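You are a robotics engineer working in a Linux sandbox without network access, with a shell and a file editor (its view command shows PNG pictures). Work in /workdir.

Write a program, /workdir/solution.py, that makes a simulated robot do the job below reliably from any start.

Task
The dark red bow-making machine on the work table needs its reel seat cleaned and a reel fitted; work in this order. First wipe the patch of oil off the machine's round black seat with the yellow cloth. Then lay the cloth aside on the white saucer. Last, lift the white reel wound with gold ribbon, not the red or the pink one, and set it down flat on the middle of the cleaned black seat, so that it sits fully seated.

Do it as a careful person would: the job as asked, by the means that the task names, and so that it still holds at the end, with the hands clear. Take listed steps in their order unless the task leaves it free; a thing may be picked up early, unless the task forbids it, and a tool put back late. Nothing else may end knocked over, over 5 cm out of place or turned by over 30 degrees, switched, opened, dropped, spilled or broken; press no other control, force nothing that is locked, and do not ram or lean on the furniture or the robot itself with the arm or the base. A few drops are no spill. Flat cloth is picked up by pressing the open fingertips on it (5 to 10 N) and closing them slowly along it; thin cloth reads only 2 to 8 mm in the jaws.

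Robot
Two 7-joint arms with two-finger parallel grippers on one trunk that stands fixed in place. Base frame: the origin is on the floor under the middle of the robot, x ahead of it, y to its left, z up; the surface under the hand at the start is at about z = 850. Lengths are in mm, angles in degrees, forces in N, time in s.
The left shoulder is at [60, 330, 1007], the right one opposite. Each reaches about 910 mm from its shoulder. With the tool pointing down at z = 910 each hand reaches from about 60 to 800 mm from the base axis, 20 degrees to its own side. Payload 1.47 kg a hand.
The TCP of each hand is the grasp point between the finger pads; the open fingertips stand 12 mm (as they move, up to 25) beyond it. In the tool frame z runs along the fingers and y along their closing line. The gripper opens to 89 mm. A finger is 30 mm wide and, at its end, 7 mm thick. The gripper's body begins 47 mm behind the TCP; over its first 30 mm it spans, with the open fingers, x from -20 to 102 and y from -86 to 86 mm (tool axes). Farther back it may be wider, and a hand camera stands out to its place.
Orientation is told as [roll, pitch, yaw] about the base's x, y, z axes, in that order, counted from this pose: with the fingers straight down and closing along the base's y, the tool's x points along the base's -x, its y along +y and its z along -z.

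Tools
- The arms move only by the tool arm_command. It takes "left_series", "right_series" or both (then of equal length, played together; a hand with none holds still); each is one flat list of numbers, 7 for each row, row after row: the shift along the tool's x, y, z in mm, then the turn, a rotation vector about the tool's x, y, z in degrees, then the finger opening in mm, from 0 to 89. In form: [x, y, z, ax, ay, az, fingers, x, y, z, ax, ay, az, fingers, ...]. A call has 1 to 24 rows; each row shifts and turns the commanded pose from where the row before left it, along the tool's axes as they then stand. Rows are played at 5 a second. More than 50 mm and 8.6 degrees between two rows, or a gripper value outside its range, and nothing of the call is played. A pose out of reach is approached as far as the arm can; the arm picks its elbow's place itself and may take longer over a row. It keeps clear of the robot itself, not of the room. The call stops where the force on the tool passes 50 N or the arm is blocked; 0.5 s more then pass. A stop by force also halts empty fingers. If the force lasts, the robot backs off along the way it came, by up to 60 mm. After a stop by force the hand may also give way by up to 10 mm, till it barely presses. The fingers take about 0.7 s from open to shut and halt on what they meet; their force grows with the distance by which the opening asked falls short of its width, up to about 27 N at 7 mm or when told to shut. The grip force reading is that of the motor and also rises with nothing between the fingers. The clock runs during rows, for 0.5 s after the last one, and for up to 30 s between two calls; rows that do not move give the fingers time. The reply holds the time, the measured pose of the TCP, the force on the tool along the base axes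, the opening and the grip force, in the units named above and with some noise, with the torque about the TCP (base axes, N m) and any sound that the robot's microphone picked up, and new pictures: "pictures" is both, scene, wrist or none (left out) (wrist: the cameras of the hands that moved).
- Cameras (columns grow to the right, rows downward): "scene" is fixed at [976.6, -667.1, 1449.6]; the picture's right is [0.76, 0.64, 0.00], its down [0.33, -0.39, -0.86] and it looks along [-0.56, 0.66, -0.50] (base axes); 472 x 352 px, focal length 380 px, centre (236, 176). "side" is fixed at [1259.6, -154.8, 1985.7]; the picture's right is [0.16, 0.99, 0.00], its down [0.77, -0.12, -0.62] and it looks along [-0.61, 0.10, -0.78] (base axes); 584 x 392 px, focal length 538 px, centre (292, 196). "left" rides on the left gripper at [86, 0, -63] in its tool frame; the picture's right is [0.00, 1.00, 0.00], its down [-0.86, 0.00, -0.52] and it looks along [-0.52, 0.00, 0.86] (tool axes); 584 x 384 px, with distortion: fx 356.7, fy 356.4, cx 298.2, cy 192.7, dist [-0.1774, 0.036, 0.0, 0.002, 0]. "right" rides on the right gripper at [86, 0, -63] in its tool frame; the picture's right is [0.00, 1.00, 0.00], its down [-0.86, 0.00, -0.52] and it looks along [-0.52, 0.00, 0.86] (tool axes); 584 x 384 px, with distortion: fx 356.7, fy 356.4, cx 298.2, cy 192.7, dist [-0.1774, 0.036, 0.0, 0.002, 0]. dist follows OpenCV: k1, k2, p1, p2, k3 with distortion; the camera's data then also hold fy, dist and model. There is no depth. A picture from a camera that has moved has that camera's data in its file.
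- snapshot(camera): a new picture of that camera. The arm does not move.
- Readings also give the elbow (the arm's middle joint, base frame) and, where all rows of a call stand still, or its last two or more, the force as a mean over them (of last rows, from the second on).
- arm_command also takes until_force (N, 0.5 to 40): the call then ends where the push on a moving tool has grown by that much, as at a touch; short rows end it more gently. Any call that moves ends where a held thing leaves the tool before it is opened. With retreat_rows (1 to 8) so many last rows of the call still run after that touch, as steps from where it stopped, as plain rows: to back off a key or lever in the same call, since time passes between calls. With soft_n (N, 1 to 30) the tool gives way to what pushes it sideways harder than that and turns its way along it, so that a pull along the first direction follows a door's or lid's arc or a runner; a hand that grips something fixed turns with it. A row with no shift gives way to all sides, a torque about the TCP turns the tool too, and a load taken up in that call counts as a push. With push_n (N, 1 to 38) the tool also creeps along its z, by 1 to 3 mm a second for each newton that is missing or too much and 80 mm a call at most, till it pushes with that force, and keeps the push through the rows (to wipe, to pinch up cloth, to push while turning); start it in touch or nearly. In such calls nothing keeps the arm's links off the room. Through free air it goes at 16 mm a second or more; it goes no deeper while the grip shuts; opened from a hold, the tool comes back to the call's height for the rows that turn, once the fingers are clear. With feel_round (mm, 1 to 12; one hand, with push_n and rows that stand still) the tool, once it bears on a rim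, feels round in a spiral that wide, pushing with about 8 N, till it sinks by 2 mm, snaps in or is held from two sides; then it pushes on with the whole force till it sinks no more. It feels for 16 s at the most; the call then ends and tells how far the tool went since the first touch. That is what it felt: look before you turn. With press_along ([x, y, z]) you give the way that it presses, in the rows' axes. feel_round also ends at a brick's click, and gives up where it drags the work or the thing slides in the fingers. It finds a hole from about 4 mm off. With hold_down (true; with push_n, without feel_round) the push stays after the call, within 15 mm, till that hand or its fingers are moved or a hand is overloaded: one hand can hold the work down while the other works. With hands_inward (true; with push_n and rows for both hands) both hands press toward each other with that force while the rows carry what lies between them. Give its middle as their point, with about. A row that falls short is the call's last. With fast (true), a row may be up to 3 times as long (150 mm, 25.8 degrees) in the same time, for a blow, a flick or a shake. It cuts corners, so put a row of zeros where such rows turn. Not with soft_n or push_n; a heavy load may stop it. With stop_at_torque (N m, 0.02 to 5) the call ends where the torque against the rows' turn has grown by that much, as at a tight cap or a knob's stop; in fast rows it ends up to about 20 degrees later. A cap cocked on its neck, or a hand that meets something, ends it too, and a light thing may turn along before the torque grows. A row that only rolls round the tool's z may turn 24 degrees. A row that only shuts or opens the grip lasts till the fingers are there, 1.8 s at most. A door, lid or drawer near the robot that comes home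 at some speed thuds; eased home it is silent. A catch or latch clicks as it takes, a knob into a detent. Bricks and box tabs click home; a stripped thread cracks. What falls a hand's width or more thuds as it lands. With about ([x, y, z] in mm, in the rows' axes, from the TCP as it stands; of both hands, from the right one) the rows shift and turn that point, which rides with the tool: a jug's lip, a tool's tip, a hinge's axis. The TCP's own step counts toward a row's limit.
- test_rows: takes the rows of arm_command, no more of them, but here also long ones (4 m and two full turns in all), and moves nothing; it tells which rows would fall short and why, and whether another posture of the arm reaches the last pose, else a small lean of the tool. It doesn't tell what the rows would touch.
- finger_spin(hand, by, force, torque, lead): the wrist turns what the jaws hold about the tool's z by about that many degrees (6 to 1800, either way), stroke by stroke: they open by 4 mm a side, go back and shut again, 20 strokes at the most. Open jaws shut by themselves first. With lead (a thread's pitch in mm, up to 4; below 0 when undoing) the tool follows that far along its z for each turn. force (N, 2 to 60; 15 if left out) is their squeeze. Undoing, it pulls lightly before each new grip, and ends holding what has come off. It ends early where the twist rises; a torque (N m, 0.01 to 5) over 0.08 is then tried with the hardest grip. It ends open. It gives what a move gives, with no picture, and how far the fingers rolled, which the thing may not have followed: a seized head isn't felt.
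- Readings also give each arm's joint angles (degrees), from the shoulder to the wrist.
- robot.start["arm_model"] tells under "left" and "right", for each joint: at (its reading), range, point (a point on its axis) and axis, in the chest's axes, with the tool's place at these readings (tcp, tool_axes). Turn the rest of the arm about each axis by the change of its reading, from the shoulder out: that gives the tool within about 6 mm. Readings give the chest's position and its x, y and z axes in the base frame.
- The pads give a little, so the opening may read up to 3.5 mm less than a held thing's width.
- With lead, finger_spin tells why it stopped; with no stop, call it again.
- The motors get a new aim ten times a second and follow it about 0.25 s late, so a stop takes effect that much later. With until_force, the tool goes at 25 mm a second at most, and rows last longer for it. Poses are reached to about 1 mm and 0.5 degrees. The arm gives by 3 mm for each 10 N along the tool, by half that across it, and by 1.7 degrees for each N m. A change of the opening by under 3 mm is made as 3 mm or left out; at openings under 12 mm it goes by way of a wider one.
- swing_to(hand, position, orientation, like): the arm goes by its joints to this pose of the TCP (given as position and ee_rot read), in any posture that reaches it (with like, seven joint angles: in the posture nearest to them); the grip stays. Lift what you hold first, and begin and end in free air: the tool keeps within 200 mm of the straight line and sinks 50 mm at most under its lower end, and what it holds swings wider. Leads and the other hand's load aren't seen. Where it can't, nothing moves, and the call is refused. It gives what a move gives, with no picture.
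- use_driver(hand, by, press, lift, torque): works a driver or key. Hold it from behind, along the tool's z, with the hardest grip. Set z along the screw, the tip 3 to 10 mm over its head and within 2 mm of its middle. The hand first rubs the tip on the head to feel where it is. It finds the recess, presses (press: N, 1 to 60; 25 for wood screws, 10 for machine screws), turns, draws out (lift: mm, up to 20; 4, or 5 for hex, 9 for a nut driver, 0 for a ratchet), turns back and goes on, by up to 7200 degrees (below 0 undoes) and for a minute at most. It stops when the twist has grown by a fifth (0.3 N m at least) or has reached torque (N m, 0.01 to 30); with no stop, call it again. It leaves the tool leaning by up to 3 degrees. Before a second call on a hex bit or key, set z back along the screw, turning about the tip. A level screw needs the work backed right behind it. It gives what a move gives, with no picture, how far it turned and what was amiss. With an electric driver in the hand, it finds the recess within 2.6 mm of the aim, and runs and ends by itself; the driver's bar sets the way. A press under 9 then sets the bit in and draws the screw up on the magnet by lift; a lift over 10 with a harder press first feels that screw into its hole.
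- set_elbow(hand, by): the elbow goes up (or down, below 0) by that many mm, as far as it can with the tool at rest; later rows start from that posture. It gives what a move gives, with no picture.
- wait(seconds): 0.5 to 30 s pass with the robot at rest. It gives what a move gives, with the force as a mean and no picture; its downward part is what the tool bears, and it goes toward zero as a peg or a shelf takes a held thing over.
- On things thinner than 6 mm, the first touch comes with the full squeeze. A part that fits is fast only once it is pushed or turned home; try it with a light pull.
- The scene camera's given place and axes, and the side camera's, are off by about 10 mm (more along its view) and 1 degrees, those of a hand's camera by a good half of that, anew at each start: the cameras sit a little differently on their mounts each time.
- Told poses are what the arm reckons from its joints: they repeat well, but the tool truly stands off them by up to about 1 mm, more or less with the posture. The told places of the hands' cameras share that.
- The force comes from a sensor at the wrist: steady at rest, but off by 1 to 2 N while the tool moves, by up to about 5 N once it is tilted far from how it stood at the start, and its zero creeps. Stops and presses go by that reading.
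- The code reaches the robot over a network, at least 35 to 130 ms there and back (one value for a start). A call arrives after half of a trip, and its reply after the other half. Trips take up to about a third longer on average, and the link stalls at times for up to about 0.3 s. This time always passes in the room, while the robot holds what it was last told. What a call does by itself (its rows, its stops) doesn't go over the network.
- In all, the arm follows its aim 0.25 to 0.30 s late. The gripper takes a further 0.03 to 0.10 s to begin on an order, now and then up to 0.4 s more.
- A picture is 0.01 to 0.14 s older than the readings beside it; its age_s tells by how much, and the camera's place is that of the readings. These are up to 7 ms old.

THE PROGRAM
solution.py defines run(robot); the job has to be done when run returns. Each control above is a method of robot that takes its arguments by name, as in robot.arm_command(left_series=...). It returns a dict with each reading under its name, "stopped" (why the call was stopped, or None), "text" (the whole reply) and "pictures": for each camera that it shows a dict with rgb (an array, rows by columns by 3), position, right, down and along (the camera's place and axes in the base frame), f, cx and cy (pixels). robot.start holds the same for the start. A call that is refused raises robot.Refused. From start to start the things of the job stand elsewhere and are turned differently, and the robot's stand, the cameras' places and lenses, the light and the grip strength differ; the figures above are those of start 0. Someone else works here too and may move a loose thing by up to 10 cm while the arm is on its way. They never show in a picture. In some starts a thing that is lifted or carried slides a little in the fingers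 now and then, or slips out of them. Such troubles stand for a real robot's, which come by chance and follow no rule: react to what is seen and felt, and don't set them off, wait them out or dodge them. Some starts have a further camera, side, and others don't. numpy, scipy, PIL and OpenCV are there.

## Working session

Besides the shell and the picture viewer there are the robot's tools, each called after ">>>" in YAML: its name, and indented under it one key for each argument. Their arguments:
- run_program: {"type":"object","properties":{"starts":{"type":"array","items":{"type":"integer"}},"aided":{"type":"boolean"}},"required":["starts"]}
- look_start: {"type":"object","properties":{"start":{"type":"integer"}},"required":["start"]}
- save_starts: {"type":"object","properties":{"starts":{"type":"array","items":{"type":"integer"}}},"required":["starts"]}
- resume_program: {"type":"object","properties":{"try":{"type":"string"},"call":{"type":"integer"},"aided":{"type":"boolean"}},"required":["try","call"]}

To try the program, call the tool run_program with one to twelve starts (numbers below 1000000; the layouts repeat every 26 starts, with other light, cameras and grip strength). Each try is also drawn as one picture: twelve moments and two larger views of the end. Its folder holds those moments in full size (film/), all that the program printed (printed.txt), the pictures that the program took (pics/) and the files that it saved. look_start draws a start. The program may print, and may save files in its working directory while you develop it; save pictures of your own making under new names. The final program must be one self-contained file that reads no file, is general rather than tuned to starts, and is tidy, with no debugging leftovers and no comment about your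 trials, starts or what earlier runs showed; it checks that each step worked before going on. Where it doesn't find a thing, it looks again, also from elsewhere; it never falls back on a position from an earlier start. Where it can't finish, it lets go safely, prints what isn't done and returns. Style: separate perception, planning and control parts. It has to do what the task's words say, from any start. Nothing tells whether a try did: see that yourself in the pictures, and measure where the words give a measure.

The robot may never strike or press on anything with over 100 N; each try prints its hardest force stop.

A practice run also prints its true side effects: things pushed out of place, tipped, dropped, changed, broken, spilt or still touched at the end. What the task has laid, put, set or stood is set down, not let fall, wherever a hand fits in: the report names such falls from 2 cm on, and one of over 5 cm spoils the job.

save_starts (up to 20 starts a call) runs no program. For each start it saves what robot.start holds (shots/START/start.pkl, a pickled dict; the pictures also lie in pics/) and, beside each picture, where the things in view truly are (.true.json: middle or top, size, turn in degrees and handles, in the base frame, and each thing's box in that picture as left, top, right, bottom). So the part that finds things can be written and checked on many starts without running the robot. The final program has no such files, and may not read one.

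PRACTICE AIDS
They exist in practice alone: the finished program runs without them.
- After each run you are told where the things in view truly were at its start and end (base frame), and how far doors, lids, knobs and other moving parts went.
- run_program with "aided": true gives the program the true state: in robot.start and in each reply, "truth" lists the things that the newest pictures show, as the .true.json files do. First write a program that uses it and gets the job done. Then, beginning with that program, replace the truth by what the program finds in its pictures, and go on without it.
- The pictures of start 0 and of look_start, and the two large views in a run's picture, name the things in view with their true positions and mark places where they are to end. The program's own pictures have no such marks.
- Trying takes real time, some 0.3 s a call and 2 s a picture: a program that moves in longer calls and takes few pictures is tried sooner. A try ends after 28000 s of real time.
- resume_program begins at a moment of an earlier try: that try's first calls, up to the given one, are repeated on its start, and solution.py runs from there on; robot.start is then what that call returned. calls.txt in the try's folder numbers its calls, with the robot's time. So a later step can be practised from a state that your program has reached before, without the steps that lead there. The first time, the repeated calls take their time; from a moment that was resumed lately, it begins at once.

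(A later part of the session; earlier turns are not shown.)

```bash
cd /workdir && cat src/b_perc.py
```

```text
# ======================================================================================
# Perception
# ======================================================================================

WOOD_RGB = np.array([220.0, 183.0, 137.0])
WORK_AREA = ((150.0, 1080.0), (-750.0, 750.0))


def white_balance(rgb):
    """Channel gains that give the wooden table top its usual colour."""
    smooth = cv2.GaussianBlur(rgb.astype(np.float32), (0, 0), 1.0)
    hue, sat, val = cv2.split(cv2.cvtColor(smooth / 255, cv2.COLOR_RGB2HSV))
    wood = (hue > 22) & (hue < 46) & (sat > 0.2) & (sat < 0.52) & (val > 0.45)
    return WOOD_RGB / np.median(smooth[wood], axis=0) if wood.mean() > 0.03 else np.ones(3)


class Camera:
    """A camera's place and lens; `mount` is its shift and turn from the told place."""

    def __init__(self, picture, mount=np.zeros(6)):
        told = np.array([picture["right"], picture["down"], picture["along"]], float).T
        self.origin = np.asarray(picture["position"], float) + told @ mount[:3]
        self.axes = told @ turn(mount[3:])
        self.lens = np.array([[picture["f"], 0, picture["cx"] - 0.5],
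                              [0, picture.get("fy", picture["f"]), picture["cy"] - 0.5],
                              [0, 0, 1.0]])
        self.dist = np.asarray(picture.get("dist", np.zeros(5)), float)

    def project(self, points):
        """Pixels of points; those behind the camera or far aside fall outside the picture."""
        x, y, depth = np.moveaxis((points - self.origin) @ self.axes, -1, 0)
        ahead = np.hypot(x, y) < 1.6 * depth
        depth = np.where(ahead, depth, np.inf)
        x, y = x / depth, y / depth
        k1, k2, p1, p2, k3 = self.dist
        r2 = x * x + y * y
        radial = 1 + r2 * (k1 + r2 * (k2 + r2 * k3))
        bent = np.stack([x * radial + 2 * p1 * x * y + p2 * (r2 + 2 * x * x),
                         y * radial + 2 * p2 * x * y + p1 * (r2 + 2 * y * y)], axis=-1)
        pixels = bent * np.diag(self.lens)[:2] + self.lens[:2, 2]
        return np.where(ahead[..., None], pixels, -1000.0)


class View(Camera):
    """A white-balanced picture, with masks of the colours that matter."""

    def __init__(self, picture, gains, mount=np.zeros(6)):
        super().__init__(picture, mount)
        self.picture = picture
        rgb = cv2.GaussianBlur((picture["rgb"] * gains).astype(np.float32), (0, 0), 0.7)
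        hue, sat, val = cv2.split(cv2.cvtColor(rgb / 255, cv2.COLOR_RGB2HSV))
        hue = wrapped(hue)
        red, green, blue = cv2.split(rgb)
        self.blue, self.redness, self.yellowness = blue, red - green, green - blue
        self.yellow = (hue > 41) & (hue < 64) & (sat > 0.43) & (val > 0.25)
        self.gold = (hue > 32) & (hue < 54) & (sat > 0.55) & (val > 0.2)
        self.white = (sat < 0.14) & (val > 0.6) | (sat < 0.24) & (blue > 195) & (hue > 0)
        self.dark_red = (hue > -22) & (hue < 12) & (sat > 0.22) & (sat < 0.76) & (val > 0.22) & (green < 150)
        self.pink = (hue > -60) & (hue < -4) & (sat > 0.14) & (sat < 0.45) & (green > 110)
        self.grey = (np.abs(red - green) < 20) & (green < 190)
        self.wood = (hue > 24) & (hue < 41) & (sat > 0.24) & (sat < 0.55) & (val > 0.4)

    @staticmethod
    def read(image, pixels):
        """Values of an image at a 2-D array of pixels; NaN outside the picture."""
        return cv2.remap(image.astype(np.float32), pixels.astype(np.float32), None, cv2.INTER_LINEAR,
                         borderMode=cv2.BORDER_CONSTANT, borderValue=np.nan)

    def sample(self, image, points):
        return self.read(image, self.project(points))


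class TopView:
    """A view redrawn on a level grid at height z."""

    def __init__(self, view, z, area=WORK_AREA, step=3.0):
        xs, ys = (np.arange(low, high, step) for low, high in area)
        self.points = np.stack(np.broadcast_arrays(xs[:, None], ys[None], float(z)), axis=-1)
        self.pixels = view.project(self.points)
        self.seen = np.isfinite(View.read(view.blue, self.pixels))
        self.step = step

    def draw(self, image):
        return np.nan_to_num(View.read(image, self.pixels))

    def ring_share(self, mask, inner, outer):
        """For each grid point, the share that a mask has of the visible part of a ring round it."""
        reach = np.arange(-(outer // self.step), outer // self.step + 1) * self.step
        radius = np.hypot(reach[:, None], reach[None])
        ring = ((radius >= inner) & (radius <= outer)).astype(np.float32)
        ring /= ring.sum()
        total, seen = (cv2.filter2D(layer, -1, ring, borderType=cv2.BORDER_CONSTANT)
                       for layer in (self.draw(mask), self.seen.astype(np.float32)))
        return total / np.maximum(seen, 0.7)

    def peaks(self, score, least, count=6):
        """The best places of a score map, well apart, as (score, point) pairs."""
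        score, found = score.copy(), []
        while len(found) < count and score.max() > least:
            best = np.unravel_index(score.argmax(), score.shape)
            near = level_distance(self.points, self.points[best]) < 50
            summit = near & (score > 0.93 * score[best])
            found.append((float(score[best]), self.points[summit].mean(axis=0)))
            score[near] = 0
        return found


def square_round(centre, half):
    return [(value - half, value + half) for value in centre[:2]]


# ----------------------------------- round things' rims -----------------------------------

ALL_ROUND = np.arange(0.0, 360.0, 5.0)


@dataclass
class Disc:
    """A round thing, given by the middle of its top face and its axis."""
    top: np.ndarray
    axis: np.ndarray

    @property
    def tilt(self):
        return float(np.linalg.norm(tipping(self.axis)))

    def place(self, points):
        """From the thing's own frame to the base frame."""
        return self.top + points @ turn(tipping(self.axis)).T

    def own(self, point):
        return (point - self.top) @ turn(tipping(self.axis))


@dataclass
class Rim:
    """An arc of a Disc across which `image` changes outwards by at least `contrast` a pixel."""
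    image: np.ndarray
    contrast: float
    radius: float
    depth: object
    angles: np.ndarray

    def points(self, ahead=0.0):
        return self.radius * heading(self.angles + ahead) - np.multiply.outer(self.depth, UP)


@dataclass
class Outline:
    """Points of a Disc, each with the edge pixel and the edge normal found for it."""
    points: np.ndarray
    pixels: np.ndarray
    normals: np.ndarray

    def misses(self, camera, disc):
        return np.sum((camera.project(disc.place(self.points)) - self.pixels) * self.normals, axis=1)


def trace_rim(view, disc, rim, reach):
    """The fields of an Outline for the strongest edges within `reach` mm of a rim."""
    pixels = view.project(disc.place(rim.points()))
    tangents = view.project(disc.place(rim.points(1.0))) - pixels
    normals = tangents[:, ::-1] * [-1, 1] / np.maximum(np.linalg.norm(tangents, axis=1), 1e-6)[:, None]
    span = max(3.0, min(reach, 0.75 * rim.radius) * view.lens[0, 0] / np.linalg.norm(disc.top - view.origin))
    offsets = np.arange(-span - 1, span + 1.25, 0.5)
    profiles = View.read(rim.image, pixels[:, None] + normals[:, None] * offsets[None, :, None])
    slopes = np.nan_to_num(profiles[:, 2:] - profiles[:, :-2]) / rim.contrast
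    offsets = offsets[1:-1]
    best = (slopes * (1 - 0.5 * (offsets / span) ** 2)).argmax(axis=1)
    strength = slopes[np.arange(len(best)), best]
    close = np.abs(offsets[None] - offsets[best][:, None]) <= 2.0
    weights = close * np.maximum(slopes - 0.5 * strength[:, None], 0) + 1e-9
    pixels = pixels + normals * ((weights * offsets).sum(axis=1) / weights.sum(axis=1))[:, None]
    return [field[strength > 1] for field in (rim.points(), pixels, normals)]


def fit_disc(view, rims_of, guess, slack, reaches):
    """Fit a Disc to its rims' edges; `slack` is how far x, y, z and the two tilts may be off.

    Returns the disc, the outline that agrees with it and that outline's share of the rims.
    """
    def posed(unknowns):
        return Disc(unknowns[:3], turn([*unknowns[3:], 0.0]) @ UP)

    unknowns = first = np.concatenate([guess.top, tipping(guess.axis)[:2]])
    for reach in reaches:
        disc = posed(unknowns)
        rims = rims_of(view, disc)
        outline = Outline(*map(np.concatenate, zip(*(trace_rim(view, disc, rim, reach) for rim in rims))))
        if len(outline.points) < 15:
            return guess, outline, 0.0
        unknowns = least_squares(lambda x: np.concatenate([outline.misses(view, posed(x)), (x - first) / slack]),
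                                 unknowns, loss="cauchy", f_scale=reach / 2.5, max_nfev=30).x
    disc = posed(unknowns)
    agree = np.abs(outline.misses(view, disc)) < 2.0
    outline = Outline(outline.points[agree], outline.pixels[agree], outline.normals[agree])
    return disc, outline, agree.sum() / sum(len(rim.angles) for rim in rims)


LYING_FLAT = np.array([50.0, 50.0, 5.0, 0.02, 0.02])
ANY_WAY = np.array([20.0, 20.0, 20.0, 10.0, 10.0])


# ---------------------------------------- the seat ----------------------------------------

def spot_seat(view):
    """Places of a grey disc in a dark red plate, as (score, point) pairs."""
    top = TopView(view, TABLE_Z + SEAT_OVER_TABLE)
    score = (top.ring_share(view.grey, 15, SEAT_RADIUS - 5)
             * top.ring_share(view.dark_red, SEAT_RADIUS + 5, SEAT_RADIUS + 18))
    return top.peaks(score, 0.5)


def seat_rims(view, seat):
    """The seat's silhouette, which takes in its wall where that faces the camera."""
    wall_shows = heading(ALL_ROUND) @ seat.own(view.origin) > SEAT_RADIUS
    return [Rim(view.redness, 4.0, SEAT_RADIUS, SEAT_WALL * wall_shows, ALL_ROUND)]


def fit_seat(view, guess):
    """The middle of the seat as this view has it and the seat's outline, or None."""
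    seat, outline, share = fit_disc(view, seat_rims, Disc(guess, UP), LYING_FLAT, (16.0, 7.0, 4.0, 3.0))
    return (seat.top, outline) if share > 0.55 and abs(seat.top[2] - guess[2]) < 30 else None


def calibrate(outlines, seat, slack):
    """A hand camera's mount error and the seat's middle, from (picture, seat outline) pairs.

    `slack` tells how far the given middle may be off along each axis.
    """
    mount_slack = np.array([4.0, 4.0, 8.0, 0.5, 0.5, 0.5])

    def residuals(unknowns):
        mount, centre, swell = unknowns[:6], unknowns[6:9], unknowns[9]
        misses = [outline.misses(Camera(picture, mount), Disc(centre, UP)) - swell for picture, outline in outlines]
        return np.concatenate([np.concatenate(misses) / 3, mount / mount_slack, (centre - seat) / slack, [swell / 0.4]])

    best = least_squares(residuals, np.concatenate([np.zeros(6), seat, [0.0]])).x
    return best[:6], best[6:9]


def housing_direction(views, seat):
    """The way from the seat to the machine's housing, along the edges of the base plate."""
    tops = [TopView(view, seat[2] - SEAT_WALL, square_round(seat, 200), 2.0) for view in views]
    radius = level_distance(tops[0].points, seat)
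    votes, red, seen = 0.0, 0.0, 1e-6
    for view, top in zip(views, tops):
        plate, table = (cv2.GaussianBlur(top.draw(mask), (0, 0), 2.0) for mask in (view.dark_red, view.wood))
        along_x, along_y = np.gradient(plate)
        rim = (table > 0.15) & (radius < 125)
        votes += np.sum((np.hypot(along_x, along_y) * np.exp(4j * np.arctan2(along_y, along_x)))[rim])
        red, seen = red + plate, seen + top.seen
    ways = np.degrees(np.angle(votes)) / 4 + np.array([0.0, 90.0, 180.0, -90.0])
    spots = [level_distance(tops[0].points, seat + 150 * heading(way)) < 30 for way in ways]
    return float(ways[np.argmax([red[spot].sum() / (seen[spot].sum() + 1) for spot in spots])])


def find_oil(view, seat):
    """Oily square millimetres of the seat, as offsets from its middle; None if it is hidden."""
    top = TopView(view, seat[2], square_round(seat, SEAT_RADIUS), 1.0)
    face = level_distance(top.points, seat) < SEAT_RADIUS - 3
    if not top.seen[face].all() or top.draw(view.yellow & (view.redness + view.yellowness > 60))[face].sum() > 10:
        return None
    yellowness = cv2.GaussianBlur(top.draw(view.yellowness), (0, 0), 1.2)
    oily = face & (yellowness > max(np.median(yellowness[face]), 0) + 7)
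    oily = cv2.morphologyEx(oily.astype(np.uint8), cv2.MORPH_OPEN, np.ones((2, 2), np.uint8)) > 0
    return top.points[oily] - seat


# ---------------------------------- the cloth and the saucer ----------------------------------

@dataclass
class Cloth:
    centre: np.ndarray
    points: np.ndarray
    area: float
    direction: float    # of its longer side
    whole: bool         # no part of it is cut off by the picture's border


def find_cloth(view, z=TABLE_Z):
    """The largest yellow patch, drawn at height z, or None."""
    top = TopView(view, z)
    mask = (top.draw(view.yellow) > 0.5).astype(np.uint8)
    mask = cv2.morphologyEx(mask, cv2.MORPH_CLOSE, np.ones((3, 3), np.uint8))
    mask = cv2.morphologyEx(mask, cv2.MORPH_OPEN, np.ones((4, 4), np.uint8), anchor=(1, 1))
    count, labels, stats, _ = cv2.connectedComponentsWithStats(mask)
    if count < 2:
        return None
    patch = labels == 1 + stats[1:, cv2.CC_STAT_AREA].argmax()
    points, area = top.points[patch], patch.sum() * top.step ** 2
    if area < 0.14 * CLOTH_AREA:
        return None
    _, (length, width), angle = cv2.minAreaRect(points[:, :2].astype(np.float32))
    border = cv2.dilate(patch.astype(np.uint8), np.ones((5, 5), np.uint8)) > 0
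    return Cloth(points.mean(axis=0), points, area, angle + 90.0 * (width > length), bool(top.seen[border].all()))


def spot_saucer(view):
    """Places of a white disc of the saucer's size, which the cloth may partly cover."""
    top = TopView(view, TABLE_Z + SAUCER_HEIGHT)
    white = top.ring_share(view.white, 0, SAUCER_RADIUS - 6)
    covered = top.ring_share(view.white | view.yellow, 0, SAUCER_RADIUS - 6)
    outside = top.ring_share(view.white, SAUCER_RADIUS + 6, SAUCER_RADIUS + 22)
    table = top.ring_share(view.wood, SAUCER_RADIUS + 6, SAUCER_RADIUS + 40)
    return top.peaks(covered ** 2 * (1 - outside) ** 2 * np.clip(white / 0.25, 0, 1) * np.clip(table / 0.15, 0, 1), 0.4)


def saucer_rims(view, saucer):
    return [Rim(view.blue - np.abs(view.redness), -6.0, SAUCER_RADIUS, 0.0, ALL_ROUND)]


def fit_saucer(view, guess):
    """The middle of the saucer's rim, or None if no such rim is near the guess."""
    saucer, _, share = fit_disc(view, saucer_rims, Disc(guess, UP), LYING_FLAT, (22.0, 10.0, 5.0, 3.0))
    return saucer.top if share > 0.33 and abs(saucer.top[2] - guess[2]) < 22 else None


# ---------------------------------------- the reel ----------------------------------------

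def near_side(view, reel, half):
    """Angles round the reel within `half` of the side that faces the camera."""
    return azimuth(reel.own(view.origin)) + np.arange(-half, half + 1, 4.0)


def gold_share(view, reel):
    """How much of the winding looks gold where the upper flange doesn't hide it."""
    arc = RIBBON_RADIUS * heading(near_side(view, reel, 40))
    band = reel.place(arc[None] - np.multiply.outer([13.0, 16.0, 19.0, 22.0], UP)[:, None])
    return float(np.nan_to_num(view.sample(view.gold, band)).mean())


def spot_reel(view):
    """Places of a white flange of the reel's size over a gold winding, on the table or raised."""
    found = []
    for z in TABLE_Z + REEL_HEIGHT + np.array([0.0, 22.0]):
        top = TopView(view, z, step=2.5)
        score = (top.ring_share(view.white, 10, REEL_RADIUS - 4)
                 * (1 - top.ring_share(view.white, REEL_RADIUS + 4, REEL_RADIUS + 12)))
        found += [(value * gold_share(view, Disc(point, UP)), point) for value, point in top.peaks(score, 0.45, 12)]
    return [pair for pair in found if pair[0] > 0.2]


def reel_rims(view, reel):
    """The edges of the gold winding and, where the top face shows, its far rim and its hole."""
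    eye = reel.own(view.origin)
    half = min(76.0, np.degrees(np.arccos(min(REEL_RADIUS / np.hypot(*eye[:2]), 0.7))) - 4)
    rims = [Rim(view.yellowness, 5.0, REEL_RADIUS, FLANGE, near_side(view, reel, half)),
            Rim(view.yellowness, -5.0, RIBBON_RADIUS, REEL_HEIGHT - FLANGE, near_side(view, reel, half - 12))]
    if eye[2] > 0.25 * np.linalg.norm(eye):
        rims += [Rim(view.blue, -6.0, REEL_RADIUS, 0.0, near_side(view, reel, 84) + 180),
                 Rim(view.blue, 6.0, HOLE_RADIUS, 0.0, ALL_ROUND[::3])]
    return rims


def fit_reel(view, guess):
    """The gold reel as a Disc, from one close and slanting view, or None."""
    reel, _, share = fit_disc(view, reel_rims, guess, ANY_WAY, (12.0, 8.0, 5.0, 3.0, 2.0))
    return reel if share > 0.7 and gold_share(view, reel) > 0.6 else None
```

```bash
cd /workdir && cat solution.py
```

```text
import numpy as np, cv2, pickle, time
from scipy.spatial.transform import Rotation as Rot
R0=np.diag([-1.,1,-1])
def Rrpy(rpy): return Rot.from_euler('xyz',rpy,degrees=True).as_matrix()@R0
def rpy_of(R): return Rot.from_matrix(R@R0).as_euler('xyz',degrees=True)
def Rz(a): return Rot.from_euler('z',a,degrees=True).as_matrix()
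def ori(yaw,tilt=0):
    return Rz(yaw)@Rot.from_euler('y',-tilt,degrees=True).as_matrix()@R0
class Bot:
    def __init__(s,robot):
        s.r=robot; s.last=robot.start; s.grip={h:robot.start[h+'_finger_gap'] for h in('left','right')}; s.log=[]; s.truth={}
        s.upd(robot.start)
    def upd(s,rep):
        for t in rep.get('truth',[]) if not isinstance(rep.get('truth'),dict) else rep['truth'].get('things',[]): s.truth[t['name']]=t
    def pose(s,h): return np.array(s.last[h+'_position']),Rrpy(s.last[h+'_ee_rot'])
    def show(s,h,tag=''):
        l=s.last
        print(tag,'t',l['time_s'],h,l[h+'_position'],l[h+'_ee_rot'],'F',l[h+'_force'],'gap',l[h+'_finger_gap'],l[h+'_grasp_force'],'q',l[h+'_joint angles'],'stop',l['stopped'],flush=True)
    def rows(s,h,way,step=45,astep=8):
        p,R=s.pose(h); out=[]
        for w in way:
            P,Q=np.array(w[0],float),(w[1] if len(w)>1 and w[1] is not None else R)
            g=w[2] if len(w)>2 else s.grip[h]
            rv=Rot.from_matrix(R.T@Q).as_rotvec(degrees=True)
            n=int(max(1,np.ceil(np.linalg.norm(P-p)/step),np.ceil(np.linalg.norm(rv)/astep)))
            d=(P-p)/n
            for i in range(n):
                out.append(list(R.T@d)+list(rv/n)+[min(89,g)]); R=R@Rot.from_rotvec(rv/n,degrees=True).as_matrix()
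            p=P; s.grip[h]=g
        return out
    def cmd(s,h,rows,**k):
        for i in range(0,len(rows),24):
            s.last=s.r.arm_command(**{h+'_series':[float(x) for r in rows[i:i+24] for x in r]},**k); s.upd(s.last)
            if s.last['stopped']: break
        return s.last
    def go(s,h,way,step=45,astep=8,tag='go',**k):
        s.cmd(h,s.rows(h,way,step,astep),**k); s.show(h,tag); return s.last
    def snap(s,c,name=None):
        r=s.r.snapshot(camera=c); s.upd(r); p=r['pictures'][c]
        s.log.append(dict(name=name,cam=c,pic=p,state={k:v for k,v in s.last.items() if k!='pictures'},truth=r.get('truth')))
        return p
    def save(s,f='log.pkl'): pickle.dump(s.log,open(f,'wb'))
class Bot2(Bot):
    def __init__(s,r):
        super().__init__(r); s.aim={h:Bot.pose(s,h) for h in('left','right')}
    def pose(s,h): return s.aim[h]
    def go(s,h,way,step=45,astep=8,tag='go',**k):
        s.cmd(h,s.rows(h,way,step,astep),**k)
        s.aim[h]=(np.array(way[-1][0],float),way[-1][1]) if not s.last['stopped'] else Bot.pose(s,h)
        m=Bot.pose(s,h); l=s.last
        print(tag,l['time_s'],m[0],'err',(m[0]-s.aim[h][0]).round(1),Rot.from_matrix(m[1]@s.aim[h][1].T).as_rotvec(degrees=True).round(1),'F',l[h+'_force'],l[h+'_finger_gap'],l[h+'_grasp_force'],'q',np.round(l[h+'_joint angles']).astype(int),str(l['stopped'])[:60])
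def reel_truth(b,near):
    r=b.r.snapshot(camera='side'); b.log.append(dict(name='side',cam='side',pic=r['pictures']['side'],truth=r['truth']))
    c=[t for t in r['truth'] if t['name']=='ribbon reel']; t=min(c,key=lambda t:np.linalg.norm(np.array(t['centre'])-near)); return t
def run(robot):
    b=Bot2(robot); L='left'
    b.go('right',[([420,-250,1130],ori(-120)),([450,-250,1130],ori(-240)),([480,-150,1130],ori(90,59))],tag='r')
    b.go(L,[([480,60,1030],ori(0))]*2); b.snap('right')
    b.go(L,[([480,60,1030],ori(90))]*2); b.snap('right')
    b.go(L,[([480,60,1030],ori(90),68)]*4); b.snap('right')
    b.go(L,[([480,60,1030],ori(90),0)]*5); b.snap('right')
    b.save()
```

```bash
cd /workdir && cat dev/t_fine.py dev/t_coarse.py dev/col.py dev/e2.py dev/e3.py; cat runs/004_start1/printed.txt | cut -c1-260; ls runs/004_start1 runs/004_start1/pics runs/005_start4/pics
```

```text
import sys,os,time,pickle; sys.path.insert(0,'/workdir/dev')
exec(open('/workdir/src/a_head.py').read()+open('/workdir/src/b_perc.py').read())
from geo import load
from col import truth
np.set_printoptions(suppress=True,precision=1,linewidth=150)
for run,i in (('003_start1',1),('005_start4',4),('005_start5',5)):
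    L=pickle.load(open(f'runs/{run}/log.pkl','rb')); s=load(i); th=truth(i); g=white_balance(s['pictures']['left']['rgb'])
    outl=[];cs=[]
    for e in L:
        if e['cam']=='left' and e['name'].startswith('seat'):
            v=View(e['pic'],g); c=spot_seat(v); f=fit_seat(v,c[0][1]); outl.append((e['pic'],f[1])); cs.append(f[0])
    t=time.time();m,seat=calibrate(outl,np.append(np.mean(cs,0)[:2],870),np.array([50,50,1.5])); print('mount',m,'seat err',seat-th['bow maker reel seat']['top'],[np.std(o.misses(Camera(p,m),Disc(seat,UP))).round(2) for p,o in outl],time.time()-t)
    for k,e in enumerate(L):
        if e['cam']=='left' and not e['name'].startswith('seat'):
            v=View(e['pic'],g,m)
            tr=[t for t in e['truth'] if t['name']=='ribbon reel']; tr=min(tr,key=lambda t:np.linalg.norm(t['centre']-v.origin))
            r,o,sh=fit_disc(v, reel_rims, Disc(np.array(tr['centre'])+[3,3,17],UP), ANY_WAY, (12.0, 8.0, 5.0, 3.0, 2.0))
            print(e['name'],(r.top-14*r.axis-tr['centre'],round(r.tilt,1),round(float(sh),2)),round(gold_share(v,r),2),tr['tilt'])
import sys,os,time; sys.path.insert(0,'/workdir/dev')
exec(open('/workdir/src/a_head.py').read()+open('/workdir/src/b_perc.py').read())
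from geo import load
from col import truth
import collections
ids=sorted(int(d) for d in os.listdir('/workdir/shots'))
st=collections.defaultdict(list)
for i in ids:
    s=load(i);th=truth(i)
    T=dict(seat=th['bow maker reel seat']['top'],saucer=th['saucer']['centre'],reel=th['ribbon reel']['centre'],cloth=th['polishing cloth']['centre'])
    allc=collections.defaultdict(list)
    for cam,p in s['pictures'].items():
        v=View(p,white_balance(p['rgb']))
        c=find_cloth(v)
        for k,f in dict(seat=spot_seat(v),saucer=spot_saucer(v),reel=spot_reel(v),cloth=[(c.area/CLOTH_AREA,c.centre)] if c else []).items():
            good=[a for a,b in f if level_distance(b,T[k])<60]; bad=[(round(a,2),b.round()) for a,b in f if level_distance(b,T[k])>=60]
            st[k,cam].append((max(good,default=0),max([b[0] for b in bad],default=0)))
            allc[k]+=[(a,level_distance(b,T[k])) for a,b in f]
            if bad and bad[0][0]>max(good,default=0): print(i,cam,k,'good',np.round(good,2),'bad',bad[:2])
    for k in T:
        if not allc[k] or max(allc[k])[1]>60: print('!!',i,k,allc[k])
for k,v in sorted(st.items()):
    v=np.array(v); print(k,'found',(v[:,0]>0).sum(),np.percentile(v[v[:,0]>0,0],[0,10,50]).round(2) if (v[:,0]>0).any() else '', 'false',(v[:,1]>0).sum(),v[:,1].max())
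import sys; sys.path.insert(0,'dev')
from geo import *
import json,glob,os,collections
def truth(i):
    th={}
    for f in glob.glob(f'/workdir/shots/{i}/pics/*.true.json'):
        for t in json.load(open(f))['things']:
            if t['name']=='ribbon reel' and t['centre'][2]<880: continue
            th[t['name']]=t
    return th
if __name__=='__main__':
  S=collections.defaultdict(list)
  ids=sorted(int(d) for d in os.listdir('shots'))
  for i in ids:
    s=load(i);th=truth(i); seat=np.array(th['bow maker reel seat']['top'])
    pts=dict(cloth=(th['polishing cloth']['centre'],40),saucer=(th['saucer']['centre'],35),plate=(seat+[70,0,-5],15),wood=(seat+[180,120,-20],30),tissue=(np.array(th['tissue paper']['centre'])+[-50,-60,0],20),seat=(seat+[-10,-18,0],6),winder=(seat+[275,170,-8],5))
    for cam,p in s['pictures'].items():
        for k,(c,r) in pts.items():
            g=np.array([[a,b,0] for a in(-r,-r/2,0,r/2,r) for b in(-r,-r/2,0,r/2,r)])+c
            uv=proj(p,g).round().astype(int);H,W=p['rgb'].shape[:2]
            if (uv<0).any() or (uv[:,0]>=W).any() or (uv[:,1]>=(H if cam in('scene','side') else 250)).any(): continue
            S[k].append(np.median(p['rgb'][uv[:,1],uv[:,0]],0))
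  for k,v in S.items():
    v=np.array(v,np.float32); hsv=cv2.cvtColor(v[None]/255,cv2.COLOR_RGB2HSV)[0]
    h=(hsv[:,0]+90)%360-90
    q=[0,2,10,50,90,98,100]
    print(k,len(v),'H',np.percentile(h,q).round(),'S',np.percentile(hsv[:,1],q).round(2),'V',np.percentile(hsv[:,2],q).round(2))
  print([i for i in ids if 'side' not in load(i)['pictures']])
  print(set((c,p['rgb'].shape,round(p['f'],-2)) for i in ids for c,p in load(i)['pictures'].items()))
def run(robot):
    b=Bot(robot)
    seat=np.array(b.truth['bow maker reel seat']['top']); cl=np.array(b.truth['polishing cloth']['centre']); sa=np.array(b.truth['saucer']['centre'])
    def cloth(tag):
        b.snap('side',tag); t=b.truth['polishing cloth']; print(tag,{k:t[k] for k in t if k in('centre','own_corners','top_z','lies_open')})
    b.go('left',[([380,430,1200],ori(30))])
    b.go('right',[([420,-200,1100],ori(-90)),([440,-280,1080],ori(-180)),(cl+[0,0,200],ori(-270))]); b.snap('right','cloth')
    b.go('right',[(cl+[0,0,35],ori(90))])
    b.go('right',[(cl+[0,0,0],ori(90))],step=5,until_force=4,tag='touch')
    rows=[[0,0,0,0,0,0,89]]*3+[[0,0,0,0,0,0,g] for g in np.linspace(83,0,15)]+[[0,0,0,0,0,0,0]]*2
    b.cmd('right',rows,push_n=7); b.grip['right']=0; b.show('right','pinch'); print(b.last['text'][:600])
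    b.snap('right','pinched'); cloth('pinched')
    p,R=b.pose('right')
    b.go('right',[(p+[0,0,60],ori(90))],step=15); b.snap('right'); cloth('l60')
    b.go('right',[(p+[0,0,180],ori(90))],step=25); b.snap('right'); cloth('l180')
    b.go('right',[(seat+[0,-30,170],ori(90))],step=30); b.snap('right'); cloth('over')
    b.go('right',[(seat+[0,0,50],ori(90))],step=20); b.snap('right'); cloth('low')
    b.go('right',[(seat+[0,0,10],ori(90))],step=5,until_force=4,tag='touch'); b.snap('right'); cloth('touch')
    p,R=b.pose('right'); z=p[2]
    way=[([seat[0]+x,seat[1]+y,z],) for x,y in [(0,0),(0,0),(18,0),(18,12),(-18,12),(-18,0),(18,0),(18,-10),(-18,-10),(0,0)]]
    b.go('right',way,step=10,push_n=8,tag='wipe'); print(b.last['text'][:600]); b.snap('right'); cloth('wiped')
    p,R=b.pose('right')
    b.go('right',[(p+[0,-10,170],ori(90))],step=25); cloth('up')
    b.go('right',[([450,-150,1050],ori(90))],step=30); cloth('away')
    b.go('left',[(seat+[0,0,200],ori(90))]); b.snap('left','after')
    b.go('left',[([380,430,1200],ori(30))])
    b.go('right',[(sa+[0,0,180],ori(90))],step=30); cloth('oversaucer')
    b.go('right',[(sa+[0,0,50],ori(90))],step=15); cloth('lowsaucer'); b.snap('right')
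    b.go('right',[(sa+[0,0,10],ori(90))],step=5,until_force=2,tag='touch'); cloth('touchsaucer')
    p,R=b.pose('right')
    b.go('right',[(p+[0,0,5],ori(90),0),(p+[0,0,5],ori(90),20),(p+[0,0,5],ori(90),40)]); cloth('open')
    b.go('right',[(p+[0,0,170],ori(90))],step=25); cloth('left'); b.snap('right')
    b.save()
class Bot2(Bot):
    def __init__(s,r):
        super().__init__(r); s.aim={h:Bot.pose(s,h) for h in('left','right')}
    def pose(s,h): return s.aim[h]
    def go(s,h,way,step=45,astep=8,tag='go',**k):
        s.cmd(h,s.rows(h,way,step,astep),**k)
        s.aim[h]=(np.array(way[-1][0],float),way[-1][1]) if not s.last['stopped'] else Bot.pose(s,h)
        m=Bot.pose(s,h); l=s.last
        print(tag,l['time_s'],m[0],'err',(m[0]-s.aim[h][0]).round(1),Rot.from_matrix(m[1]@s.aim[h][1].T).as_rotvec(degrees=True).round(1),'F',l[h+'_force'],l[h+'_finger_gap'],l[h+'_grasp_force'],'q',np.round(l[h+'_joint angles']).astype(int),str(l['stopped'])[:60])
def reel_truth(b,near):
    r=b.r.snapshot(camera='side'); b.log.append(dict(name='side',cam='side',pic=r['pictures']['side'],truth=r['truth']))
    c=[t for t in r['truth'] if t['name']=='ribbon reel']; t=min(c,key=lambda t:np.linalg.norm(np.array(t['centre'])-near)); return t
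def run(robot):
    b=Bot2(robot); L='left'
    seat=np.array(b.truth['bow maker reel seat']['top']); reel=np.array(reel_truth(b,seat)['centre'])
    b.go('right',[([400,-300,1100],ori(0))])
    f=lambda a:Rz(a)[:,0]
    for yaw in (20,160,90):
        b.go(L,[(seat+[0,0,190]-25*f(yaw),ori(yaw))]); b.snap(L,'seat')
    b.go(L,[(seat+[0,-50,110],ori(90,15))]); b.snap(L,'seat')
    b.go(L,[(seat+[0,-50,190],ori(90,15))])
    d=reel-[60,330,0]; az=np.degrees(np.arctan2(d[1],d[0]))+8; tilt=15 if np.hypot(*d[:2])<760 else 32
    R=ori(az,tilt)
    b.go(L,[(reel+[0,0,170]-130*f(az),ori(az,tilt-10))]); b.snap(L,'reel')
    b.go(L,[(reel+[0,0,110]-R[:,2]*0-80*f(az)+[0,-60,0],ori(az+20,tilt))]); b.snap(L,'reel')
    g=reel+[0,0,14]-f(az)*4
    b.go(L,[(g-R[:,2]*70,R)]); b.snap(L,'reel')
    b.go(L,[(g-R[:,2]*30,R)]); b.snap(L,'reel')
    print(reel_truth(b,reel)['centre'])
    b.go(L,[(g,R)],step=8,until_force=4); b.snap(L,'reel_in')
    b.go(L,[(g,R,80),(g,R,74),(g,R,70),(g,R,66),(g,R,55),(g,R,55)],tag='grip'); b.snap(L,'reel_grip')
    t=reel_truth(b,reel);print(t['centre'],t['tilt'])
    b.go(L,[(g+[0,0,18],R)],step=6,tag='lift'); b.snap(L,'reel_held')
    t=reel_truth(b,reel);print(t['centre'],t['tilt'])
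    P=ori(90,tilt); s=seat+[0,0,28]-f(90)*4
    b.go(L,[(g+[-100,-20,20],ori(az+15,tilt)),(s+[110,-15,20],ori(85,tilt)),(s+[0,0,20],P)],step=20,tag='carry'); b.snap(L,'reel_held'); b.snap('scene')
    t=reel_truth(b,seat);print(t['centre'],t['tilt'])
    b.go(L,[(s+[0,0,-8],P)],step=3,until_force=3,tag='down'); b.snap(L,'reel_down')
    t=reel_truth(b,seat);print(t['centre'],t['tilt'])
    p=b.aim[L][0]
    b.go(L,[(p,P,66),(p,P,72),(p,P,80),(p,P,89)],tag='open')
    b.go(L,[(p-P[:,2]*80,P)],step=15,tag='back'); b.snap(L,'placed')
    b.go(L,[(seat+[0,30,190],ori(90))]); b.snap(L,'placed')
    t=reel_truth(b,seat);print(t['centre'],t['tilt'],seat)
    b.save()
go t 2.6 left [380.3, 429.5, 1200.2] [0.2, 0.0, 30.1] F [0.5, 0.0, -0.1] gap 88.8 0.1 q [54.3, -36.2, -41.3, 97.6, -24.6, 109.6, -139.6] stop None
go t 11.0 right [443.1, -312.2, 1050.4] [0.2, 0.1, 90.1] F [0.2, 0.5, 0.0] gap 88.8 0.1 q [-6.1, -18.6, 7.4, 121.8, 2.4, 76.9, 90.4] stop None
go t 12.4 right [443.4, -311.3, 887.1] [-0.1, -0.1, 90.1] F [0.3, -0.2, 0.1] gap 88.8 0.0 q [-6.1, -10.2, 8.7, 141.9, 2.2, 48.0, 90.9] stop None
touch t 14.4 right [443.2, -312.2, 863.4] [-0.1, -0.1, 90.1] F [0.6, -0.2, 1.2] gap 88.8 0.3 q [-6.2, -7.4, 8.8, 143.7, 1.8, 43.6, 91.2] stop stopped in row 7 (right hand): the force on the tool changed by as much as was asked; the commanded pose now lies on t
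pinch t 22.2 right [443.8, -312.2, 875.8] [-0.5, 0.0, 89.9] F [-0.5, -0.7, 7.7] gap 2.4 21.8 q [-6.1, -9.1, 8.8, 143.1, 1.9, 45.4, 91.3] stop None
time_s: 22.2
left_position: [380.2, 429.4, 1200.2]
left_ee_rot: [0.2, 0.0, 30.1]
left_force: [0.4, -0.1, -0.2]
left_mean force: [0.14, -0.07, 0.03]
left_moment: [0.02, 0.06, -0.01]
left_finger_gap: 88.8
left_grasp_force: 0.1
left_joint angles: [54.2, -36.2, -41.3, 97.6, -24.5, 109.6, -139.6]
left_elbow: [6.0, 464.9, 1266.9]
right_position: [443.8, -312.2, 875.8]
right_ee_rot: [-0.5, 0.0, 89.9]
right_force: [-0.5, -0.7, 7.7]
right_mean force: [-0.83, -0.41, 8.18]
right_moment: [0.05, 0.03, 0.0]
right_finger_gap: 2.4
right_grasp_force: 21.8
right_joint angles: [-6.1, -9.1, 8.8, 143.1, 1.9, 45.4,
pinched {'centre': [443.0, -315.0, 858.0], 'top_z': 881.0, 'own_corners': [[369.0, -270.0, 852.0], [392.0, -398.0, 851.0], [506.0, -381.0, 851.0], [490.0, -229.0, 853.0]], 'lies_open': 0.53}
go t 23.7 right [443.1, -312.3, 932.7] [0.4, 0.0, 89.9] F [0.2, -0.3, -0.2] gap 2.4 22.1 q [-6.1, -14.0, 8.3, 137.3, 2.4, 56.9, 90.8] stop None
l60 {'centre': [444.0, -311.0, 893.0], 'top_z': 933.0, 'own_corners': [[403.0, -237.0, 867.0], [415.0, -383.0, 850.0], [475.0, -352.0, 851.0], [479.0, -242.0, 857.0]], 'lies_open': 0.24}
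go t 25.3 right [443.3, -311.8, 1054.8] [-0.1, 0.0, 89.9] F [0.4, -0.1, 0.0] gap 2.4 22.2 q [-6.4, -18.8, 7.7, 121.3, 2.5, 77.3, 90.4] stop None
l180 {'centre': [444.0, -309.0, 1015.0], 'top_z': 1055.0, 'own_corners': [[404.0, -238.0, 988.0], [431.0, -372.0, 964.0], [464.0, -338.0, 965.0], [478.0, -240.0, 980.0]], 'lies_open': 0.23}
go t 29.6 right [459.0, 174.0, 1039.4] [-0.1, 0.0, 89.9] F [0.3, -0.2, -0.1] gap 2.4 21.8 q [37.3, 41.9, 30.2, 48.9, -19.8, 93.1, 149.7] stop None
over {'centre': [459.0, 177.0, 1000.0], 'top_z': 1040.0, 'own_corners': [[420.0, 248.0, 973.0], [448.0, 115.0, 948.0], [478.0, 150.0, 950.0], [491.0, 247.0, 965.0]], 'lies_open': 0.21}
go t 31.6 right [459.1, 204.7, 920.5] [0.3, -0.4, 90.4] F [0.3, -0.1, 0.0] gap 2.4 21.9 q [36.1, 47.1, 30.6, 61.1, -22.1, 76.9, 152.8] stop None
low {'centre': [459.0, 203.0, 890.0], 'top_z': 930.0, 'own_corners': [[400.0, 260.0, 865.0], [417.0, 131.0, 864.0], [495.0, 144.0, 865.0], [476.0, 276.0, 865.0]], 'lies_open': 0.31}
touch t 33.8 right [460.4, 205.4, 897.2] [-0.1, 0.1, 89.9] F [0.1, -0.1, 1.7] gap 2.4 21.3 q [36.4, 48.0, 29.5, 63.1, -22.4, 74.2, 153.7] stop stopped in row 8 (right hand): the force on the tool changed by as much as was asked; the commanded pose now lies on 
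touch {'centre': [460.0, 203.0, 878.0], 'top_z': 912.0, 'own_corners': [[392.0, 240.0, 865.0], [421.0, 131.0, 865.0], [496.0, 138.0, 865.0], [456.0, 279.0, 872.0]], 'lies_open': 0.32}
wipe t 39.3 right [459.0, 205.3, 896.6] [-0.1, -0.2, 89.9] F [-1.5, -1.5, 8.7] gap 2.4 22.2 q [37.3, 47.1, 27.5, 64.1, -20.7, 73.1, 153.1] stop None
time_s: 39.3
left_position: [380.1, 429.3, 1200.2]
left_ee_rot: [0.2, 0.0, 30.1]
left_force: [0.0, 0.1, -0.1]
left_moment: [0.0, 0.0, 0.0]
left_finger_gap: 88.8
left_grasp_force: 0.0
left_joint angles: [54.2, -36.2, -41.2, 97.6, -24.5, 109.5, -139.6]
left_elbow: [6.0, 464.9, 1266.9]
right_position: [459.0, 205.3, 896.6]
right_ee_rot: [-0.1, -0.2, 89.9]
right_force: [-1.5, -1.5, 8.7]
right_moment: [-0.01, 0.1, 0.01]
right_finger_gap: 2.4
right_grasp_force: 22.2
right_joint angles: [37.3, 47.1, 27.5, 64.1, -20.7, 73.1, 153.1]
right_elbow: [241.2, -161.0, 1172.1]
right joints allow a turn about t
wiped {'centre': [459.0, 203.0, 878.0], 'top_z': 916.0, 'own_corners': [[390.0, 236.0, 871.0], [422.0, 130.0, 865.0], [493.0, 135.0, 865.0], [453.0, 277.0, 869.0]], 'lies_open': 0.32}
go t 41.3 right [458.5, 195.9, 1039.1] [-0.1, 0.6, 89.9] F [0.2, -0.1, 0.4] gap 2.4 21.9 q [48.0, 54.2, 22.0, 24.4, -18.5, 103.2, 147.1] stop None
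up {'centre': [457.0, 196.0, 1000.0], 'top_z': 1039.0, 'own_corners': [[413.0, 255.0, 968.0], [434.0, 128.0, 955.0], [481.0, 161.0, 953.0], [466.0, 270.0, 962.0]], 'lies_open': 0.23}
go t 44.5 right [450.9, -150.3, 1049.5] [0.3, -0.2, 90.0] F [0.1, 0.1, 0.2] gap 2.4 21.8 q [8.5, -9.7, 14.7, 113.4, 2.9, 76.2, 112.2] stop None
away {'centre': [449.0, -149.0, 1010.0], 'top_z': 1050.0, 'own_corners': [[406.0, -89.0, 980.0], [425.0, -216.0, 965.0], [468.0, -180.0, 961.0], [457.0, -75.0, 974.0]], 'lies_open': 0.23}
go t 47.5 left [460.2, 207.1, 1070.6] [0.0, 0.1, 90.0] F [0.1, -0.1, 0.1] gap 88.8 0.1 q [48.0, -13.4, -27.2, 112.3, -6.1, 79.7, -67.5] stop None
go t 49.8 left [379.9, 429.3, 1201.1] [0.0, -0.2, 29.7] F [0.4, -0.2, 0.0] gap 88.8 0.1 q [53.9, -36.3, -41.0, 97.7, -24.4, 109.4, -140.0] stop None
go t 52.0 right [583.2, 48.1, 1041.5] [-0.2, 0.0, 90.1] F [0.2, 0.2, 0.4] gap 2.4 21.9 q [27.2, 41.3, 18.7, 47.1, -12.3, 92.8, 130.7] stop None
oversaucer {'centre': [582.0, 49.0, 1002.0], 'top_z': 1042.0, 'own_corners': [[537.0, 101.0, 968.0], [553.0, -19.0, 959.0], [609.0, 18.0, 955.0], [584.0, 123.0, 965.0]], 'lies_open': 0.24}
go t 54.4 right [583.3, 48.3, 908.7] [-0.2, -0.1, 90.1] F [0.1, 0.1, 0.3] gap 2.4 21.9 q [22.7, 39.4, 19.9, 72.9, -13.4, 69.7, 132.8] stop None
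lowsaucer {'centre': [584.0, 53.0, 878.0], 'top_z': 911.0, 'own_corners': [[534.0, 119.0, 873.0], [547.0, -21.0, 871.0], [612.0, 15.0, 857.0], [586.0, 123.0, 874.0]], 'lies_open': 0.29}
touch t 56.5 right [583.2, 49.0, 884.0] [-0.2, 0.0, 90.1] F [-0.1, 0.0, 1.6] gap 2.4 22.1 q [22.9, 40.5, 19.2, 75.2, -13.6, 66.4, 133.1] stop stopped in row 8 (right hand): the force on the tool changed by as much as was asked; the commanded pose now lies on t
touchsaucer {'centre': [585.0, 52.0, 867.0], 'top_z': 888.0, 'own_corners': [[531.0, 110.0, 874.0], [543.0, -13.0, 871.0], [609.0, 13.0, 857.0], [592.0, 122.0, 874.0]], 'lies_open': 0.32}
go t 58.4 right [582.9, 47.9, 888.5] [0.5, -0.1, 89.6] F [0.3, -0.3, -0.2] gap 39.2 0.1 q [22.8, 40.7, 19.2, 74.0, -13.0, 67.9, 133.1] stop None
open {'centre': [584.0, 52.0, 869.0], 'top_z': 890.0, 'own_corners': [[530.0, 112.0, 873.0], [539.0, -16.0, 872.0], [611.0, 14.0, 857.0], [592.0, 122.0, 873.0]], 'lies_open': 0.35}
go t 60.4 right [582.5, 50.2, 1053.6] [-0.1, 0.1, 90.1] F [0.0, -0.2, -0.2] gap 39.2 0.1 q [29.0, 43.8, 17.6, 40.4, -12.3, 96.9, 130.2] stop None
left {'centre': [583.0, 52.0, 869.0], 'top_z': 891.0, 'own_corners': [[530.0, 112.0, 873.0], [538.0, -15.0, 871.0], [611.0, 14.0, 857.0], [592.0, 122.0, 873.0]], 'lies_open': 0.35}
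runs/004_start1:
calls.txt
film
film.png
log.pkl
pics
printed.txt
solution.py

runs/004_start1/pics:
000_left.json
000_left.png
000_right.json
000_right.png
000_scene.json
000_scene.png
000_side.json
000_side.png
005_right.json
005_right.png
011_right.json
011_right.png
012_side.json
012_side.png
014_right.json
014_right.png
015_side.json
015_side.png
017_right.json
017_right.png
018_side.json
018_side.png
021_right.json
021_right.png
022_side.json
022_side.png
024_right.json
024_right.png
025_side.json
025_side.png
027_right.json
027_right.png
028_side.json
028_side.png
031_right.json
031_right.png
032_side.json
032_side.png
034_side.json
034_side.png
037_side.json
037_side.png
039_left.json
039_left.png
043_side.json
043_side.png
045_side.json
045_side.png
046_right.json
046_right.png
049_side.json
049_side.png
051_side.json
051_side.png
053_side.json
053_side.png
054_right.json
054_right.png

runs/005_start4/pics:
000_left.json
000_left.png
000_right.json
000_right.png
000_scene.json
000_scene.png
000_side.json
000_side.png
001_side.json
001_side.png
004_left.json
004_left.png
007_left.json
007_left.png
009_left.json
009_left.png
011_left.json
011_left.png
015_left.json
015_left.png
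017_left.json
017_left.png
019_left.json
019_left.png
022_left.json
022_left.png
023_side.json
023_side.png
025_left.json
025_left.png
027_left.json
027_left.png
028_side.json
028_side.png
031_left.json
031_left.png
032_side.json
032_side.png
034_left.json
034_left.png
035_scene.json
035_scene.png
036_side.json
036_side.png
042_left.json
042_left.png
044_side.json
044_side.png
047_left.json
047_left.png
050_left.json
050_left.png
051_side.json
051_side.png
```

View /workdir/start0/pics/000_side.png

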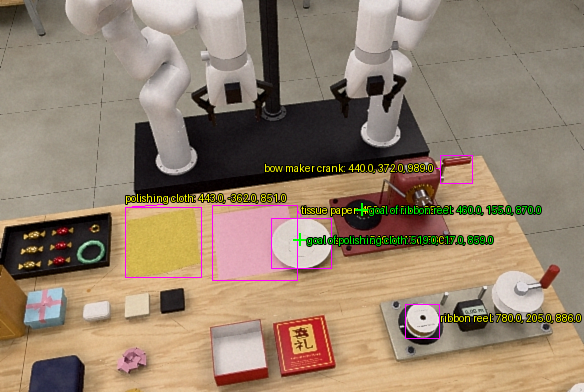

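View /workdir/start0/pics/000_scene.png

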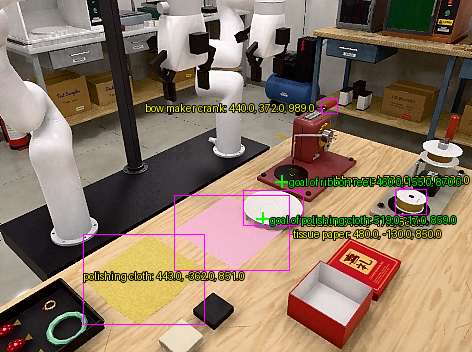

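```bash
cd /workdir && cat dev/sheet.py && python dev/sheet.py v/s1.png 4 400 runs/004_start1/pics/{005,011,017,021,024,027,031,046,054}_right.png runs/004_start1/pics/039_left.png runs/004_start1/pics/{028,053}_side.png && python dev/sheet.py v/s2.png 4 400 runs/005_start5/pics/0{04,07,09,11,15,17,19,22,25,27,31,34,42,47,50}_left.png; ls runs/005_start5/pics | grep png
```

```text
import sys,cv2,numpy as np,os
out=sys.argv[1]; ncol=int(sys.argv[2]); W=int(sys.argv[3]); H=int(W*384/584)
ims=[]
for f in sys.argv[4:]:
    im=cv2.imread(f); s=min(W/im.shape[1],H/im.shape[0]); im=cv2.resize(im,None,fx=s,fy=s,interpolation=cv2.INTER_AREA if s<1 else cv2.INTER_CUBIC)
    c=np.zeros((H,W,3),np.uint8); c[:min(H,im.shape[0]),:min(W,im.shape[1])]=im[:H,:W]
    cv2.putText(c,os.path.basename(f)[:-4],(3,14),0,0.5,(0,255,0),1); ims.append(c)
while len(ims)%ncol: ims.append(ims[0]*0)
cv2.imwrite(out,np.vstack([np.hstack(ims[k:k+ncol]) for k in range(0,len(ims),ncol)]))
000_left.png
000_right.png
000_scene.png
000_side.png
001_side.png
004_left.png
007_left.png
009_left.png
011_left.png
015_left.png
017_left.png
020_left.png
022_left.png
023_side.png
025_left.png
028_left.png
029_side.png
031_left.png
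032_side.png
035_left.png
036_scene.png
037_side.png
039_left.png
040_side.png
044_left.png
046_left.png
047_side.png[ WARN:0@0.073] global loadsave.cpp:275 findDecoder imread_('runs/005_start5/pics/019_left.png'): can't open/read file: check file path/integrity
Traceback (most recent call last):
  File "/workdir/dev/sheet.py", line 5, in <module>
    im=cv2.imread(f); s=min(W/im.shape[1],H/im.shape[0]); im=cv2.resize(im,None,fx=s,fy=s,interpolation=cv2.INTER_AREA if s<1 else cv2.INTER_CUBIC)
                              ^^^^^^^^
AttributeError: 'NoneType' object has no attribute 'shape'
```

```bash
cd /workdir && python dev/sheet.py v/s2.png 4 400 runs/005_start5/pics/0{04,07,09,11,15,17,20,22,25,28,31,35,39,44,46}_left.png
```

```text
(no output)
```

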